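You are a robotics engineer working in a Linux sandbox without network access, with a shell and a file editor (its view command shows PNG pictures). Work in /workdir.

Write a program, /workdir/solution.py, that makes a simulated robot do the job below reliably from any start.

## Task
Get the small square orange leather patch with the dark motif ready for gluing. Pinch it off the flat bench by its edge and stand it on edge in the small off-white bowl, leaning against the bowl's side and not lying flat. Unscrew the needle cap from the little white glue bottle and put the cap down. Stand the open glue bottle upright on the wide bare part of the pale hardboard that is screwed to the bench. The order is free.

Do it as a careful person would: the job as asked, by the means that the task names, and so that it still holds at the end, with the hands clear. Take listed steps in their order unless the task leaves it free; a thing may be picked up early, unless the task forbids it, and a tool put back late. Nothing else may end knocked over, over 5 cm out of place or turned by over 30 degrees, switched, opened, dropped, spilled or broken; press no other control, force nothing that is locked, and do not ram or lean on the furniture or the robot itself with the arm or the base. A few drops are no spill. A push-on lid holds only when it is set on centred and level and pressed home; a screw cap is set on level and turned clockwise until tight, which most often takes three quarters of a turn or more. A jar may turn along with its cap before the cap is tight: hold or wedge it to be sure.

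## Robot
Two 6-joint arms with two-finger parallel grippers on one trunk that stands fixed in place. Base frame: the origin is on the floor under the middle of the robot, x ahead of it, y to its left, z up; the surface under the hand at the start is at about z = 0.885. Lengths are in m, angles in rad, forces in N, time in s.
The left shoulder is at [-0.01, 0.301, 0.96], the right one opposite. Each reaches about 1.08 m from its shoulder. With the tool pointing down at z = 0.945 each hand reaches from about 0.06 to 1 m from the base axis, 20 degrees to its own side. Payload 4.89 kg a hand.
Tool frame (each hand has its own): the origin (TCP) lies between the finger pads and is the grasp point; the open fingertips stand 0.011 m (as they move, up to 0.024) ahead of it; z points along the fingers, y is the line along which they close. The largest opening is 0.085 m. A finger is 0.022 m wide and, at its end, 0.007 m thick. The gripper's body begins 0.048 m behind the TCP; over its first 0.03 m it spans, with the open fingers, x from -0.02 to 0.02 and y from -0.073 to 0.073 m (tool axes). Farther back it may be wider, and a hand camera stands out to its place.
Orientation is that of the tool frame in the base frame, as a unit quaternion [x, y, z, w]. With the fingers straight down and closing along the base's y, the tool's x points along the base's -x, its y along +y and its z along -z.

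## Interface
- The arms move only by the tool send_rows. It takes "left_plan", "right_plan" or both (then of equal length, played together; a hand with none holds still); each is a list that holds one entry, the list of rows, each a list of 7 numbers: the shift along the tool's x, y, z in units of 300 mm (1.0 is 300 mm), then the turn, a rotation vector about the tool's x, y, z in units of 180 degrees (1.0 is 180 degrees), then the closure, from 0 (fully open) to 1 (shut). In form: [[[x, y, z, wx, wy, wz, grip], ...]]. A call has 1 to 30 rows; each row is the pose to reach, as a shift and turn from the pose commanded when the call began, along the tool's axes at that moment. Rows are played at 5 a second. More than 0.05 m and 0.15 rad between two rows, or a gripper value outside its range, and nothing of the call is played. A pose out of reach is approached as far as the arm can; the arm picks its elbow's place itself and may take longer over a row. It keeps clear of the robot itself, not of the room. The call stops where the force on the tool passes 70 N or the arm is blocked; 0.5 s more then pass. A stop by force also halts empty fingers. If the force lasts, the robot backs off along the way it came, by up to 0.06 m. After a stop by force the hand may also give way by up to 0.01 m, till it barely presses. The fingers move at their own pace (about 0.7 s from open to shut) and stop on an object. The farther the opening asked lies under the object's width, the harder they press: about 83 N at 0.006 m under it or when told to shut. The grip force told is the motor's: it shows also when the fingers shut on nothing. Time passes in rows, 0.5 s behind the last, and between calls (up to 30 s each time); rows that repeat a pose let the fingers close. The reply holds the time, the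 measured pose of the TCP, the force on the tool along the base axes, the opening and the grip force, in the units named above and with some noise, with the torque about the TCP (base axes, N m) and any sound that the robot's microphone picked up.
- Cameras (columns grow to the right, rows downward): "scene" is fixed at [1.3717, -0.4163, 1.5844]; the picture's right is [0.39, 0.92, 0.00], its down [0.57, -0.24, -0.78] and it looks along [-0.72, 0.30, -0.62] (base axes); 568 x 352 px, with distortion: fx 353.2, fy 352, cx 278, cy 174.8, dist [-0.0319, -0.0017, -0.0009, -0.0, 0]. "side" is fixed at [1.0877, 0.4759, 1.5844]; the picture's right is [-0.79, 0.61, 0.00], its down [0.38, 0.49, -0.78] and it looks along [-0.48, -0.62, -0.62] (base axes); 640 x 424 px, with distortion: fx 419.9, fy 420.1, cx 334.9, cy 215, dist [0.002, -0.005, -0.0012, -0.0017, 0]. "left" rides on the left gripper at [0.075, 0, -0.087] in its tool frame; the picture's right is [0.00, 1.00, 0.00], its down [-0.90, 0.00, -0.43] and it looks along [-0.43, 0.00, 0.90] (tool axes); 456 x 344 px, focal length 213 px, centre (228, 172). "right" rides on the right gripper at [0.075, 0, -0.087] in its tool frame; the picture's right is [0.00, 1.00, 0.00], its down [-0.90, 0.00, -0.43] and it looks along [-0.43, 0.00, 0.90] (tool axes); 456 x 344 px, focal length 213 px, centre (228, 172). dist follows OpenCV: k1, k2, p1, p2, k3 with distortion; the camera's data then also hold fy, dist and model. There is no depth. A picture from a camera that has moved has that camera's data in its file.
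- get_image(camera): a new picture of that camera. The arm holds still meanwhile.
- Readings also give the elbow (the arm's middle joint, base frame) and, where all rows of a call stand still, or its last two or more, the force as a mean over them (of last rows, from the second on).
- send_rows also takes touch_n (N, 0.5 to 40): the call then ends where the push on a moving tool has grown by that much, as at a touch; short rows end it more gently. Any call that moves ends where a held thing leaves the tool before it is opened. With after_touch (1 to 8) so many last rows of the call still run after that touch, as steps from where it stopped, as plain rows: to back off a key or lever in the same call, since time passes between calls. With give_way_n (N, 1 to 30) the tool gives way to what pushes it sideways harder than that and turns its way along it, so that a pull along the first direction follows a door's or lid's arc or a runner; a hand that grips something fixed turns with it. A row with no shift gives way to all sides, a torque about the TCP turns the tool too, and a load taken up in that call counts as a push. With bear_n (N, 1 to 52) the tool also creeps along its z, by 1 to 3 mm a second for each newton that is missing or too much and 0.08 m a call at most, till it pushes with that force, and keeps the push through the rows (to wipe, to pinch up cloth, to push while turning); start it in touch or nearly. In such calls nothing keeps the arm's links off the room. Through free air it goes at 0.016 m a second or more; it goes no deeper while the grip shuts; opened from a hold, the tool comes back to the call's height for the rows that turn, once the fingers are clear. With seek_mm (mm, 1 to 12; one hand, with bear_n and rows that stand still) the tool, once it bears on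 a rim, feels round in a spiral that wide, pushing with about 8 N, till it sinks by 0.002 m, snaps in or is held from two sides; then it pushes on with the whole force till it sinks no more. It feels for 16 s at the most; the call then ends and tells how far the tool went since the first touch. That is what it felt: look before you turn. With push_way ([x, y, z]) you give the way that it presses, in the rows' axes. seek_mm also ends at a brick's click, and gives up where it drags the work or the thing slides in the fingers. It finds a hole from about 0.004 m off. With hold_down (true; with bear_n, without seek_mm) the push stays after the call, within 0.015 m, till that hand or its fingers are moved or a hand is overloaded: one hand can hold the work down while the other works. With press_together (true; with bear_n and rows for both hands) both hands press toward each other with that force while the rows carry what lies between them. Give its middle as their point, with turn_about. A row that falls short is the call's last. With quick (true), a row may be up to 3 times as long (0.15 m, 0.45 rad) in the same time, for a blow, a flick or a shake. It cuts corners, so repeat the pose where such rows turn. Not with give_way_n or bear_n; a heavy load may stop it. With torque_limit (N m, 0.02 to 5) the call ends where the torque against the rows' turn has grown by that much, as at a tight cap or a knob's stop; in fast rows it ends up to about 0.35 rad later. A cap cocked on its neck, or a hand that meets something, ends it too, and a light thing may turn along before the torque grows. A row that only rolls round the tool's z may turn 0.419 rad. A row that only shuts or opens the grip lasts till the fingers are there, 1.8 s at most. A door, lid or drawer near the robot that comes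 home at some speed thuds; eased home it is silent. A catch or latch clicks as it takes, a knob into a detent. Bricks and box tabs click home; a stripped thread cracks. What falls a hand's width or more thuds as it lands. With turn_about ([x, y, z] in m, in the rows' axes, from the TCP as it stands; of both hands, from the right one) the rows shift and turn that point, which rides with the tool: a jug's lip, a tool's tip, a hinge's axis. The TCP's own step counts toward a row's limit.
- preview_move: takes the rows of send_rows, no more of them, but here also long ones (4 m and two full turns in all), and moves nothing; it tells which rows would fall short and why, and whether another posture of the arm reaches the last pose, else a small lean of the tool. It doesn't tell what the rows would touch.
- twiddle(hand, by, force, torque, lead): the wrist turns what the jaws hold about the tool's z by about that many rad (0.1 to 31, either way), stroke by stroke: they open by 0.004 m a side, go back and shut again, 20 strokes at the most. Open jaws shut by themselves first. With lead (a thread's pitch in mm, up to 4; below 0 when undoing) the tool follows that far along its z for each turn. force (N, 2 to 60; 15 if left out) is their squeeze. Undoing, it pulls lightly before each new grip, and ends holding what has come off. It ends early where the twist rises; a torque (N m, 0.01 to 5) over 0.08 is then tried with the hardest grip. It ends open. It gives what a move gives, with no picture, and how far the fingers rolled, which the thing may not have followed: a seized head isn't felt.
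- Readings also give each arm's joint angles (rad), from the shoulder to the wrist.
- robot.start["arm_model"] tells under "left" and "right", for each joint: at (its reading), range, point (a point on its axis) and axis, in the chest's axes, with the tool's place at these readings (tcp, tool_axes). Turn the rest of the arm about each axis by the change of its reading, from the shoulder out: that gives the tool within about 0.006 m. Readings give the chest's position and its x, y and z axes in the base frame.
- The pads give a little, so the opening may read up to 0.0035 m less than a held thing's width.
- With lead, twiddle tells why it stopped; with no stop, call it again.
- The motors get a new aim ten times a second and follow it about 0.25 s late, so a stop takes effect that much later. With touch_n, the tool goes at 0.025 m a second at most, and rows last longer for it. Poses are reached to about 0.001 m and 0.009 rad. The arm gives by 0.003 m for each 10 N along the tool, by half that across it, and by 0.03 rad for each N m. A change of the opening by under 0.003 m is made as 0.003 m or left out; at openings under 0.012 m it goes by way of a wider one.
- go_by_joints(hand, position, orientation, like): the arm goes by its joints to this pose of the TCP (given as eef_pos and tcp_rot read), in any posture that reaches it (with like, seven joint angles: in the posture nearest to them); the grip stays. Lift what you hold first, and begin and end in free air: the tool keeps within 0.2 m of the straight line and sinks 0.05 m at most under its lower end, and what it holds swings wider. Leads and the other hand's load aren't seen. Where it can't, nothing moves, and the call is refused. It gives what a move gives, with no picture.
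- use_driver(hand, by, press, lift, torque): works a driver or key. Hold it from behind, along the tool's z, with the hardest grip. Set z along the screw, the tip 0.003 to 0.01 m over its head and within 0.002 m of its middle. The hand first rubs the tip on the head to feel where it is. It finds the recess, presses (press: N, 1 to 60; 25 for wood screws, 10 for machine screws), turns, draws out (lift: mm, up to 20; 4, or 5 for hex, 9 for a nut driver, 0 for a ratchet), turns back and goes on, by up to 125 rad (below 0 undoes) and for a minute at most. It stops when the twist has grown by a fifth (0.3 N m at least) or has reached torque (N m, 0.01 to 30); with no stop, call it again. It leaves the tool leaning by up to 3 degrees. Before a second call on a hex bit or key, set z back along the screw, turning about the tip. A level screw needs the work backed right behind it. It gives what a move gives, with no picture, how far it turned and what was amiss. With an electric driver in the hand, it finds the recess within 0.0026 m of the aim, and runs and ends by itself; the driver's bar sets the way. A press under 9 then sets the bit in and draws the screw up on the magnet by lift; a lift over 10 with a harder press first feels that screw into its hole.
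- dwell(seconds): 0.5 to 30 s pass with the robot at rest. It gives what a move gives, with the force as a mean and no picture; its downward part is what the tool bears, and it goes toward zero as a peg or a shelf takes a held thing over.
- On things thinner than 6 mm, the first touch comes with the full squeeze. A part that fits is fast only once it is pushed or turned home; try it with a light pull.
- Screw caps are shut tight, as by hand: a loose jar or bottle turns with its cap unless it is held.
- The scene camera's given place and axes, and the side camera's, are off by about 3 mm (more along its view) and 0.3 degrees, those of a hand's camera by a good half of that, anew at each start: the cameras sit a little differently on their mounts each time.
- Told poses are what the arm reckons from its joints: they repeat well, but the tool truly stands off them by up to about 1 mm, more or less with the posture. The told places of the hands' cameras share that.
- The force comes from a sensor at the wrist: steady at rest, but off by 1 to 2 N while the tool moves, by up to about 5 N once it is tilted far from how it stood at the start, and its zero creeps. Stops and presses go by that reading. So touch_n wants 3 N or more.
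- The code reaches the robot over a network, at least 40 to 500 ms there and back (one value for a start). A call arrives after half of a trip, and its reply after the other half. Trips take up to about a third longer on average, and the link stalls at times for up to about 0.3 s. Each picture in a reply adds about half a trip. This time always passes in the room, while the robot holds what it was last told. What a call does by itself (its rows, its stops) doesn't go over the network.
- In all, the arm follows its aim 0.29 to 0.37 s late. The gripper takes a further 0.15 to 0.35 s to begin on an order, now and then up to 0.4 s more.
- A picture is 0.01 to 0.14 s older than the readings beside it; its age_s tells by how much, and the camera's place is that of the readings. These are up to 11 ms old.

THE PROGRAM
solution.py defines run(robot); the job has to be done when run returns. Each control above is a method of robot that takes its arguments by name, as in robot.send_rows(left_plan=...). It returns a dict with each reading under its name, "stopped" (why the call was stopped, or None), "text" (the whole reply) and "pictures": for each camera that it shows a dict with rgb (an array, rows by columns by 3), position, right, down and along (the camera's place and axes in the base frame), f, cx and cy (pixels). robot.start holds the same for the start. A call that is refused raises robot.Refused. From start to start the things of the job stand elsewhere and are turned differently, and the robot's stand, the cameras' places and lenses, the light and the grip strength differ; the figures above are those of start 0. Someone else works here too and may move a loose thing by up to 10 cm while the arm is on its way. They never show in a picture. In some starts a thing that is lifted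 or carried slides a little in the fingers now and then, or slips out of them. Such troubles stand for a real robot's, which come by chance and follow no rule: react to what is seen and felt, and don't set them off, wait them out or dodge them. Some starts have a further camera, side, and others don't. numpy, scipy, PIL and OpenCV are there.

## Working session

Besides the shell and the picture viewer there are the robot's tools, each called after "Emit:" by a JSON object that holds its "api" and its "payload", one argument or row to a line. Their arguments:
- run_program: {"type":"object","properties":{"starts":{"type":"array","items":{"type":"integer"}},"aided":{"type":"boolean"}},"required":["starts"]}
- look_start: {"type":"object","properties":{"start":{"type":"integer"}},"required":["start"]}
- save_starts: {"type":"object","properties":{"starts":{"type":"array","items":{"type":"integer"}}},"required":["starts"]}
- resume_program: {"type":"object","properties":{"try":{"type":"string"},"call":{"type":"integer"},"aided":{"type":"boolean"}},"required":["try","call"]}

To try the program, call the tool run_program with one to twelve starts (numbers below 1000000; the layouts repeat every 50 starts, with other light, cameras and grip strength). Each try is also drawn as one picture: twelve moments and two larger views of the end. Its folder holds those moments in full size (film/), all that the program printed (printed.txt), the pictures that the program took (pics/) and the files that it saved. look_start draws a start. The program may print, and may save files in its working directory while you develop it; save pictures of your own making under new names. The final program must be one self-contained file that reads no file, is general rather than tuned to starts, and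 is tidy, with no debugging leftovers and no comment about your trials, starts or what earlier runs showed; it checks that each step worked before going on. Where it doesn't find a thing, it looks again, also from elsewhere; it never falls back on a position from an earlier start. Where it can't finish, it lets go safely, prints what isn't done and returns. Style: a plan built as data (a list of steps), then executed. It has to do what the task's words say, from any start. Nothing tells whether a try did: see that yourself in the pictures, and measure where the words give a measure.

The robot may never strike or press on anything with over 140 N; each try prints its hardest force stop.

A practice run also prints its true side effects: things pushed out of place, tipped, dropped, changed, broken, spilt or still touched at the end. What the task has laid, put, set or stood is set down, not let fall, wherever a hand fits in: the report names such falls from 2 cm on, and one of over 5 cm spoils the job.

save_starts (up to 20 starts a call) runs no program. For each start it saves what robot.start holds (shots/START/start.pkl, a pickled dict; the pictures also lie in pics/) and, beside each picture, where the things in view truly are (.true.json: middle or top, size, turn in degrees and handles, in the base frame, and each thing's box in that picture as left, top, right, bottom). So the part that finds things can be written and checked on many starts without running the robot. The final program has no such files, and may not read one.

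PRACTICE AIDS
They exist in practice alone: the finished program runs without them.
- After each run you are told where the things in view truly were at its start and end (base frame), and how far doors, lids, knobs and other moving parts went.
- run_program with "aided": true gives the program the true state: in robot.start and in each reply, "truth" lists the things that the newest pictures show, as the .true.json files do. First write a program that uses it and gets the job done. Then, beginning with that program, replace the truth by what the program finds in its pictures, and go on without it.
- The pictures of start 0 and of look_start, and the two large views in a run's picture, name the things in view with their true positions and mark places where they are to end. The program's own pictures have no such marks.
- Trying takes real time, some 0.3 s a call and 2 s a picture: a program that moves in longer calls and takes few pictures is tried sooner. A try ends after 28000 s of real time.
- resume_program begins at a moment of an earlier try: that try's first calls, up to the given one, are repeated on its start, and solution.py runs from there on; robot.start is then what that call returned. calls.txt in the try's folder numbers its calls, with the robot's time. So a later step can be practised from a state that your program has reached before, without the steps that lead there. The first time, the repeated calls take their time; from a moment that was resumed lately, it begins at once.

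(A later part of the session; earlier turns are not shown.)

```bash
cd /workdir && ls && cat p1_core.py
```

```text
dev_job0.py
e1.py
e2.py
e3.py
e4.py
e5.py
geo.py
lib.py
m.py
meas.py
mont.py
p1_core.py
p2_vision.py
pics
runs
shots
solution.py
start0
t.py
tab.py
v
"""Gets the leather patch and the glue bottle ready for gluing.

The left hand stands the bottle on the hardboard and holds it there while the
right hand unscrews the cap and sets it down. Then one hand pinches the patch
by its edges and leans it against the side of the bowl. Everything is found
with the hand cameras. Lengths are in m and angles in degrees.
"""
import cv2
import numpy as np
from scipy import ndimage, optimize
from scipy.spatial.transform import Rotation

UP = np.array([0.0, 0.0, 1.0])

# The surfaces and the things on them.
BENCH_Z, BOARD_Z, MAT_Z = 0.885, 0.888, 0.890
PATCH_LENGTH, PATCH_WIDTH, PATCH_THICK = 0.0485, 0.042, 0.002
BOWL_RADIUS, BOWL_RIM_Z, BOWL_FLOOR_Z = 0.038, BENCH_Z + 0.035, BENCH_Z + 0.006
COLLAR_FOOT = 0.058

# The hand, in its own frame.
FULL_OPENING = 0.085
TIP = 0.023
PAD_CORNER = np.array([0.011, 0.0, 0.0215])
CAMERA_PLACE = np.array([0.075, 0.0, -0.087])
CAMERA_PITCH = 25.4
HAND_BALLS = np.array([  # x, y, z, radius
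    [0.0, 0.0, -0.075, 0.030], [0.0, 0.0, -0.125, 0.040], [0.0, 0.0, -0.180, 0.040],
    [0.0, 0.050, -0.065, 0.022], [0.0, -0.050, -0.065, 0.022],
    [0.0, 0.040, -0.030, 0.020], [0.0, -0.040, -0.030, 0.020],
    [0.0, 0.030, -0.005, 0.014], [0.0, -0.030, -0.005, 0.014],
    [0.004, 0.028, 0.013, 0.010], [0.004, -0.028, 0.013, 0.010],
    [0.081, 0.0, -0.099, 0.022], [-0.044, 0.0, -0.103, 0.026]])
LINK_RADIUS = 0.055
TRAVEL_Z = 1.04


class Trouble(Exception):
    """A step did not work out."""


# ---------------------------------------------------------------- geometry

def vec(x, y, z=0.0):
    return np.array([x, y, z], float)


def flat(heading):
    """Level unit vector with this heading."""
    return vec(np.cos(np.radians(heading)), np.sin(np.radians(heading)))


def heading_of(v):
    return np.degrees(np.arctan2(v[1], v[0]))


def at_height(p, z):
    return vec(p[0], p[1], z)


def apart(a, b):
    """Level distance between two points."""
    return np.hypot(a[0] - b[0], a[1] - b[1])


def spin(rotvec):
    return cv2.Rodrigues(np.asarray(rotvec, float))[0]


def turn_between(a, b):
    """Rotation vector, in the axes a, that leads to the axes b."""
    return Rotation.from_matrix(a.T @ b).as_rotvec()


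def tool_axes(heading, tilt=0.0):
    """Fingers down, then leant towards the heading; the camera is behind."""
    return (spin(UP * np.radians(heading)) @ spin([0.0, -np.radians(tilt), 0.0])
            @ np.diag([-1.0, 1.0, -1.0]))


def viewpoint(point, heading, tilt, distance, above=10.0):
    """Tool pose whose camera sees the point so many degrees above its middle."""
    axes = tool_axes(heading, tilt)
    ray = tool_axes(heading, tilt + CAMERA_PITCH - above)[:, 2]
    return point - distance * ray - axes @ CAMERA_PLACE, axes


# ---------------------------------------------------------------- the arms

class Arm:
    """One arm: its kinematics, its moves and its camera."""

    JOINTS = [0, 1, 3, 4, 5, 6]

    def __init__(self, robot, side, readings):
        self.robot, self.side, self.readings = robot, side, readings
        model = robot.start["arm_model"][side]
        chest = np.array(readings["chest position"])
        self.rest = np.array(model["at"])
        self.limits = np.array(model["range"])[self.JOINTS]
        self.points = np.array(model["point"]) + chest
        self.pivots = np.array(model["axis"])
        self.rest_tcp = np.array(model["tcp"]) + chest
        self.rest_axes = Rotation.from_matrix(np.array(model["tool_axes"]).T).as_matrix()
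        self.base = self.points[0]
        self.closure = 0.0
        self.aim = self.pose

    def read(self, name):
        return np.array(self.readings[f"{self.side}_{name}"])

    @property
    def pose(self):
        return self.read("eef_pos"), Rotation.from_quat(self.read("tcp_rot")).as_matrix()

    def bearing(self, point):
        return heading_of(point - self.base)

    def holds(self, width):
        """Whether the jaws press on something about this wide."""
        return self.read("gripper_force") > 6 and abs(self.read("gripper_width") - width) < 0.0035

    def forward(self, angles):
        """Tool pose, and a point and the direction of each joint's axis."""
        turn, shift, points, pivots = np.eye(3), np.zeros(3), [], []
        for j in self.JOINTS:
            points.append(turn @ self.points[j] + shift)
            pivots.append(turn @ self.pivots[j])
            step = spin(self.pivots[j] * (angles[j] - self.rest[j]))
            shift = shift + turn @ (self.points[j] - step @ self.points[j])
            turn = turn @ step
        return turn @ self.rest_tcp + shift, turn @ self.rest_axes, np.array(points), np.array(pivots)

    def solve(self, place, axes):
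        """Joint angles for a pose in the usual posture, or None if out of reach."""
        angles = self.rest.copy()
        angles[0] += self.pivots[0, 2] * np.radians(self.bearing(place) - self.bearing(self.rest_tcp))
        for _ in range(50):
            tcp, now, points, pivots = self.forward(angles)
            off = np.r_[place - tcp, 0.3 * now @ turn_between(now, axes)]
            if np.linalg.norm(off) < 2e-4:
                break
            jac = np.vstack([np.cross(pivots, tcp - points).T, 0.3 * pivots.T])
            step = np.linalg.solve(jac.T @ jac + 1e-4 * np.eye(6), jac.T @ off)
            angles[self.JOINTS] += step / max(1.0, 2.5 * np.abs(step).max())
            angles[3] = max(angles[3], 0.1)
            angles[5] = np.clip(angles[5], 0.2, np.pi - 0.2)
        else:
            return None
        angles[6] = (angles[6] + np.pi) % (2 * np.pi) - np.pi
        used = angles[self.JOINTS]
        inside = np.all(used > self.limits[:, 0] + 0.06) and np.all(used < self.limits[:, 1] - 0.06)
        return angles if inside and angles[3] > 0.3 else None

    def room(self, place, axes, obstacles=()):
        """Least gap that a pose leaves to the bench, the arm's own base and upright
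        cylinders (middle, radius, top); negative if the pose is out of reach."""
        angles = self.solve(place, axes)
        if angles is None:
            return -1.0
        joints = self.forward(angles)[2]
        links = np.vstack([np.linspace(joints[k], joints[k + 1], 4) for k in (2, 3, 4)])
        balls = np.vstack([place + HAND_BALLS[:, :3] @ axes.T, links])
        radii = np.r_[HAND_BALLS[:, 3], np.full(len(links), LINK_RADIUS)]
        gaps = [links[:, 2].min() - LINK_RADIUS - MAT_Z,
                np.min(np.hypot(*(balls[:len(HAND_BALLS)] - self.base)[:, :2].T)) - 0.16]
        for middle, radius, top in obstacles:
            beside = np.maximum(np.hypot(*(balls - middle)[:, :2].T) - radius, 0)
            gaps.append(np.min(np.hypot(beside, np.maximum(balls[:, 2] - top, 0)) - radii))
        return min(gaps)

    def send(self, rows, **options):
        reply = self.robot.send_rows(**{f"{self.side}_plan": [rows]}, **options)
        self.readings.update(reply)
        return reply["stopped"]

    def move(self, place=None, axes=None, step=0.04, turn=0.12, hold=1, loaded=False, **options):
        """Straight move that eases in and out; returns why it was stopped, if it was.
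        A loaded arm gives way, so its rows start from the last aim, not the reading."""
        start, start_axes = self.aim if loaded else self.pose
        place = start if place is None else place
        axes = start_axes if axes is None else axes
        swing = turn_between(start_axes, axes)
        count = int(max(np.linalg.norm(place - start) / step, np.linalg.norm(swing) / turn)) + 1
        pace = np.ones(count) if count < 3 else np.r_[0.3, 0.7, np.ones(count - 1), 0.6, 0.25]
        shares = np.r_[np.cumsum(pace) / pace.sum(), np.ones(hold)]
        poses = [(start + s * (place - start), start_axes @ spin(s * swing)) for s in shares]
        for first in range(0, len(poses), 24):
            part = poses[first:first + 24]
            rows = [np.r_[start_axes.T @ (p - start) / 0.3, turn_between(start_axes, a) / np.pi,
                          self.closure].tolist() for p, a in part]
            stopped = self.send(rows, **options)
            if stopped:
                self.aim = self.pose
                return stopped
            self.aim = start, start_axes = part[-1]
        return None

    def go(self, place=None, axes=None, **options):
        """A move that has to arrive."""
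        stopped = self.move(place, axes, **options)
        if stopped or np.linalg.norm(self.pose[0] - self.aim[0]) > 0.012:
            raise Trouble(f"the {self.side} hand did not get where it should: {stopped}")

    def shift(self, by, **options):
        self.go(self.pose[0] + by, **options)

    def travel(self, place, axes, height=TRAVEL_Z):
        """Go to a pose by way of a safe height, rolling the way the wrist allows."""
        goal = self.solve(place, axes)
        if goal is None:
            raise Trouble(f"a pose is out of the {self.side} arm's reach")
        here = self.pose[0]
        if here[2] < height - 0.005:
            self.go(at_height(here, height))
        over = at_height(place, max(place[2], height))
        now = self.read("joint angles")
        if abs(goal[6] - now[6]) > 1.5:
            self.go((self.pose[0] + over) / 2, self.forward((goal + now) / 2)[1], hold=0)
        self.go(over, axes)
        if over[2] > place[2]:
            self.go(place, axes)

    def touch_down(self, z, spare, force=3.0):
        """Lower until something bears the hand, expected with the TCP at height z."""
        here = self.pose[0]
        if here[2] > z + spare + 0.002:
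            if self.move(at_height(here, z + spare), step=0.005, hold=0, touch_n=force + 3):
                return True
        return bool(self.move(at_height(here, z - spare), step=0.0012, hold=0, touch_n=force))

    def jaws(self, opening):
        self.closure = float(np.clip(1 - opening / FULL_OPENING, 0, 1))
        self.send([[0.0] * 6 + [self.closure]])

    def look(self):
        picture = self.robot.get_image(camera=self.side)["pictures"][self.side]
        return View(picture, self.pose, self.read("gripper_width"))

    def park(self):
        outward = np.sign(self.base[1])
        self.travel(self.base + vec(0.34, 0.04 * outward, 0.24), tool_axes(0))
```

```bash
cd /workdir && cat p2_vision.py && cat dev_job0.py && cat m.py meas.py mont.py && ls runs
```

```text
class View:
    def __init__(self, picture, pose, opening):
        self.pose, self.opening = pose, opening

import json
LOG=[]
def run(robot):
    rd=dict(robot.start);L=Arm(robot,'left',rd);R=Arm(robot,'right',rd);T={}
    def look(a,tag):
        r=robot.get_image(camera=a.side)
        T.pop('needle cap',None)
        for t in r['truth']:T[t['name']]=t
        LOG.append(dict(tag=tag,side=a.side,p=a.pose[0].tolist(),R=a.pose[1].tolist(),w=float(a.read('gripper_width')),t=rd['t'],truth={k:T[k] for k in ('square leather patch','dye dish','glue bottle','needle cap','bare hardboard') if k in T}))
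        json.dump(LOG,open('log.json','w'))
    C=lambda n:np.array(T[n]['centre'])
    def bottle():return C('glue bottle')-UP*.033
    try:
        R.travel(vec(.37,-.33,1.28),tool_axes(0));look(R,'survey')
        L.travel(vec(.37,.15,1.28),tool_axes(0));look(L,'survey')
        R.travel(vec(.60,-.36,1.2),tool_axes(0));look(R,'board')
        corner=np.array(T['bare hardboard']['top'])+vec(-.1725,.1075)
        spot=corner+vec(.10,-.075);R.park()
        aim=at_height(corner+vec(.36,.38),.93)
        for hd in (5,-40):
            L.travel(*viewpoint(aim,hd,30,.33));look(L,'bottle far')
        L.jaws(.046);A=tool_axes(-25,45)
        for k in range(3):
            B=bottle();g=B+UP*.038-A[:,2]*.012
            L.travel(g-A[:,2]*.12,A);look(L,'bottle mid');L.go(g-A[:,2]*.06);look(L,'bottle near')
            if apart(B,bottle())<.004:break
            print('bottle moved')
        L.go(g,step=.005,touch_n=6);look(L,'bottle at');L.jaws(.0265)
        off=A.T@(B-L.pose[0])
        L.shift(vec(-.01,.005,.02),step=.01);look(L,'bottle held')
        L.go(at_height(corner+vec(.19,.42),g[2]+.022),step=.03);look(L,'bottle held')
        A=tool_axes(-58,45);p=spot-A@off
        L.go(p+UP*.022,A,step=.03);look(L,'bottle over')
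        print('bottle',np.round(A.T@(bottle()-L.pose[0])-off,3),T['glue bottle']['tilt'],L.holds(.03))
        if not L.touch_down(p[2],.01):print('no touch')
        L.jaws(.046);L.shift(-A[:,2]*.07,step=.01);look(L,'bottle set')
        R.jaws(.028)
        for hd in (-148,32):
            R.travel(spot+UP*.17,tool_axes(hd),1.1);look(R,'bottle top')
        B=bottle();A=tool_axes(-58,50);p=B-flat(-58)*.019+UP*.0285
        L.go(p-A[:,2]*.04,A);L.go(p,step=.005,touch_n=6);look(L,'bottle low');L.jaws(.026)
        R.go(B+UP*.14,tool_axes(-98));look(R,'cap above');p=B+UP*.083
        R.go(p,step=.005,touch_n=6)
        for k in range(12):
            R.jaws(.013);p=p+UP*.0006
            R.move(p,tool_axes(-18),turn=.14,loaded=True,torque_limit=2);z=L.pose[0][2]
            R.move(p+UP*.005,loaded=True,hold=3);rise=L.pose[0][2]-z
            if rise<.001:break
            R.move(p,loaded=True);R.jaws(.028);R.move(p,tool_axes(-98),loaded=True,turn=.14)
        R.go(p+UP*.016,step=.004,touch_n=5);look(R,'cap held');look(L,'bottle open')
        q=spot+vec(.08,0);R.go(at_height(q,p[2]+.016),tool_axes(-58),step=.02);look(R,'cap held')
        ok=R.touch_down(BOARD_Z+.025,.008);print('strokes',k+1,'cap',ok,R.holds(.0185),R.pose[0][2]);R.jaws(.03);R.shift(UP*.1,step=.015)
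        L.jaws(.046);L.shift(-A[:,2]*.08,step=.01);look(L,'bottle done');L.park()
        R.travel(*viewpoint(spot+vec(.04,0,.03),-90,15,.2));look(R,'bottle done');print(T['glue bottle']['centre'],T['glue bottle']['tilt'],T.get('needle cap',{}).get('centre'),T.get('needle cap',{}).get('tilt'))
        D=C('dye dish');R.jaws(.085);R.travel(*viewpoint(D,R.bearing(D),0,.2));look(R,'bowl')
        for att in range(3):
            D=C('dye dish');P=at_height(C('square leather patch'),BENCH_Z);best=[]
            for a in (R,L):
                for hd in (T['square leather patch']['yaw']+42,T['square leather patch']['yaw']+222):
                    A=tool_axes(hd,45);c=P-flat(hd)*.018-A@PAD_CORNER
                    if max(a.room(at_height(D,.95)-flat(a.bearing(D)+x)*.007,tool_axes(a.bearing(D)+x,-30)) for x in (0,90,-90))<0:continue
                    s=min(a.room(c,A,[(D,.038,.92)]),a.room(c+UP*.13,A),.02)
                    if s>0:best.append((s+(.002 if a is R else 0)-.002*abs(a.solve(c,A)[6]),hd,a,c,A))
            _,hd,a,c,A=max(best,key=lambda b:b[0]);(L if a is R else R).park()
            a.jaws(.05);a.travel(*viewpoint(P,hd,0,.17));look(a,'patch top')
            a.travel(c+UP*.04,A,1.0);look(a,'patch near')
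            if apart(P,C('square leather patch'))>.003:print('patch moved');continue
            a.touch_down(c[2],.005,4);a.move(a.pose[0]-UP*.001);look(a,'patch at');a.jaws(.039)
            foot=A.T@(P+UP*.001+flat(hd)*.024-a.pose[0]);mid=A.T@(P+UP*.001-a.pose[0])
            a.move(a.pose[0]+UP*.04,step=.01);look(a,'patch held')
            if not a.holds(.042):print('missed',a.read('gripper_width'));continue
            opts=[(abs(q[6]-a.read('joint angles')[6]),h) for h in range(0,360,20) for q in [a.solve(at_height(D,.95),tool_axes(h,-30))] if q is not None and a.room(at_height(D,.95),tool_axes(h,-30))>.01 and a.solve(at_height(D,1.03),tool_axes(h,-30)) is not None]
            hd=min(opts)[1];A=tool_axes(hd,-30)
            a.travel(*viewpoint(at_height(D,.92),hd,-15,.15,12),1.0);look(a,'bowl held')
            print(a.side,'patch',np.round(a.pose[1].T@(C('square leather patch')-a.pose[0])-mid,3),T['square leather patch']['tilt'],a.holds(.042),'bowl',np.round(C('dye dish')-D,3))
            if not a.holds(.042):continue
            D=at_height(C('dye dish'),BOWL_FLOOR_Z);p=D-flat(hd)*.015-A@foot
            a.travel(p+UP*.04,A,1.0);look(a,'bowl over')
            a.touch_down(p[2],.005);z=a.pose[0][2];a.shift(UP*.0008);a.shift(-flat(hd)*.006,step=.002);a.touch_down(z,.002);look(a,'patch in')
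            a.jaws(.047);look(a,'patch free');a.shift(-A[:,2]*.06,step=.008);look(a,'patch left');a.jaws(.085)
            a.travel(*viewpoint(at_height(D,.91),hd,-50,.17),1.0) if a.solve(*viewpoint(at_height(D,.91),hd,-50,.17)) is not None else 0
            look(a,'patch check');print('floor',round(z-p[2],4),'tilt',T['square leather patch']['tilt'],np.round(C('dye dish')-D,3)[:2]);a.park();break
    except Trouble as e:print('TROUBLE',e)
import sys,cv2,glob,numpy as np
# m.py out cols scale files...  (file@x0,y0,x1,y1 crops)
out,cols,sc=sys.argv[1],int(sys.argv[2]),float(sys.argv[3])
ims=[]
for a in sys.argv[4:]:
    f,_,c=a.partition('@')
    for g in sorted(glob.glob(f)):
        i=cv2.imread(g)
        if c: x0,y0,x1,y1=map(int,c.split(','));i=i[y0:y1,x0:x1]
        i=cv2.resize(i,None,fx=sc,fy=sc,interpolation=cv2.INTER_CUBIC if sc>1 else cv2.INTER_AREA)
        p=g.split('/');cv2.putText(i,(p[1].split('start')[-1]+' ' if len(p)>2 else '')+p[-1][:-4],(2,12),0,.42,(0,255,255),1);ims.append(i)
h=max(i.shape[0] for i in ims); w=max(i.shape[1] for i in ims)
M=np.zeros(((len(ims)+cols-1)//cols*h,cols*w,3),np.uint8)
for k,i in enumerate(ims): M[k//cols*h:k//cols*h+i.shape[0],k%cols*w:k%cols*w+i.shape[1]]=i
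cv2.imwrite('v/'+out+'.png',M)
import json,cv2,numpy as np
from lib import *
def cam(f):
    c=json.load(open(f+'.json'));c={k:(A(v) if isinstance(v,list) else v) for k,v in c.items()};c['rgb']=cv2.imread(f+'.png')[:,:,::-1].copy();return c
def proj(c,P):
    d=A(P)-c['position'];z=d@c['along'];x=d@c['right']/z;y=d@c['down']/z
    if 'dist' in c:
        k1,k2,p1,p2,k3=c['dist'];r=x*x+y*y;g=1+k1*r+k2*r*r+k3*r**3
        x,y=x*g+2*p1*x*y+p2*(r+2*x*x),y*g+p1*(r+2*y*y)+2*p2*x*y
    return np.stack([c['f']*x+c['cx'],c.get('fy',c['f'])*y+c['cy']],-1)
def ortho(c,o,u,v,nu,nv,res):
    U,V=np.meshgrid((np.arange(nu)-nu/2)*res,(np.arange(nv)-nv/2)*res)
    m=proj(c,A(o)+U[...,None]*A(u)+V[...,None]*A(v)).astype(np.float32)
    return cv2.remap(c['rgb'],m[...,0]-.5,m[...,1]-.5,cv2.INTER_CUBIC)
def ticks(i,res):
    i=i.copy();h,w=i.shape[:2]
    for k in range(-20,21):
        d=k*.005/res;L=14 if k%2==0 else 7
        cv2.line(i,(int(w/2+d),0),(int(w/2+d),L),(255,255,0) if k else (255,0,0));cv2.line(i,(0,int(h/2+d)),(L,int(h/2+d)),(255,255,0) if k else (255,0,0))
    return i
if __name__=='__main__':
    from mont import mont
    R='runs/003_start0/pics/'
    c=cam(R+'030_left');d=A([.988,.091,0])-c['position'];d[2]=0;d/=np.linalg.norm(d)
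    a=ortho(c,[.988,.091,.94],[d[1],-d[0],0],[0,0,-1],500,600,.0002)
    b=ortho(cam(R+'010_right'),[.518,-.206,.887],[0,1,0],[1,0,0],500,600,.0002)
    e=ortho(cam(R+'004_right'),[.361,-.402,.92],[0,1,0],[1,0,0],500,600,.0002)
    f=ortho(cam(R+'004_right'),[.361,-.402,.891],[0,1,0],[1,0,0],500,600,.0002)
    mont([ticks(i,.0002) for i in (a,b,e,f)],4,'v/a.png')
import pickle,sys,cv2,numpy as np
def load(s): return pickle.load(open(f'shots/{s}/start.pkl','rb'))
def mont(ims,cols,name):
    h=max(i.shape[0] for i in ims); w=max(i.shape[1] for i in ims)
    rows=(len(ims)+cols-1)//cols
    M=np.zeros((rows*h,cols*w,3),np.uint8)
    for k,i in enumerate(ims):
        M[k//cols*h:k//cols*h+i.shape[0],k%cols*w:k%cols*w+i.shape[1]]=i
    cv2.imwrite(name,M[:,:,::-1])
if __name__=='__main__':
    d=load(0)
    mont([cv2.resize(d['pictures'][c]['rgb'],None,fx=2,fy=2,interpolation=cv2.INTER_CUBIC) for c in ['side']],1,'v/a.png')
    mont([load(s)['pictures']['scene']['rgb'] for s in range(1,10)],3,'v/b.png')
    mont([load(s)['pictures'][c]['rgb'] for s in range(1,7) for c in ['right','left']],4,'v/c.png')
003_start0
004_start0
005_start0
006_start0
007_start0
008_start0
009_start0
010_start0
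011_start0
012_start0
013_start0
014_start0
015_start1
015_start2
```

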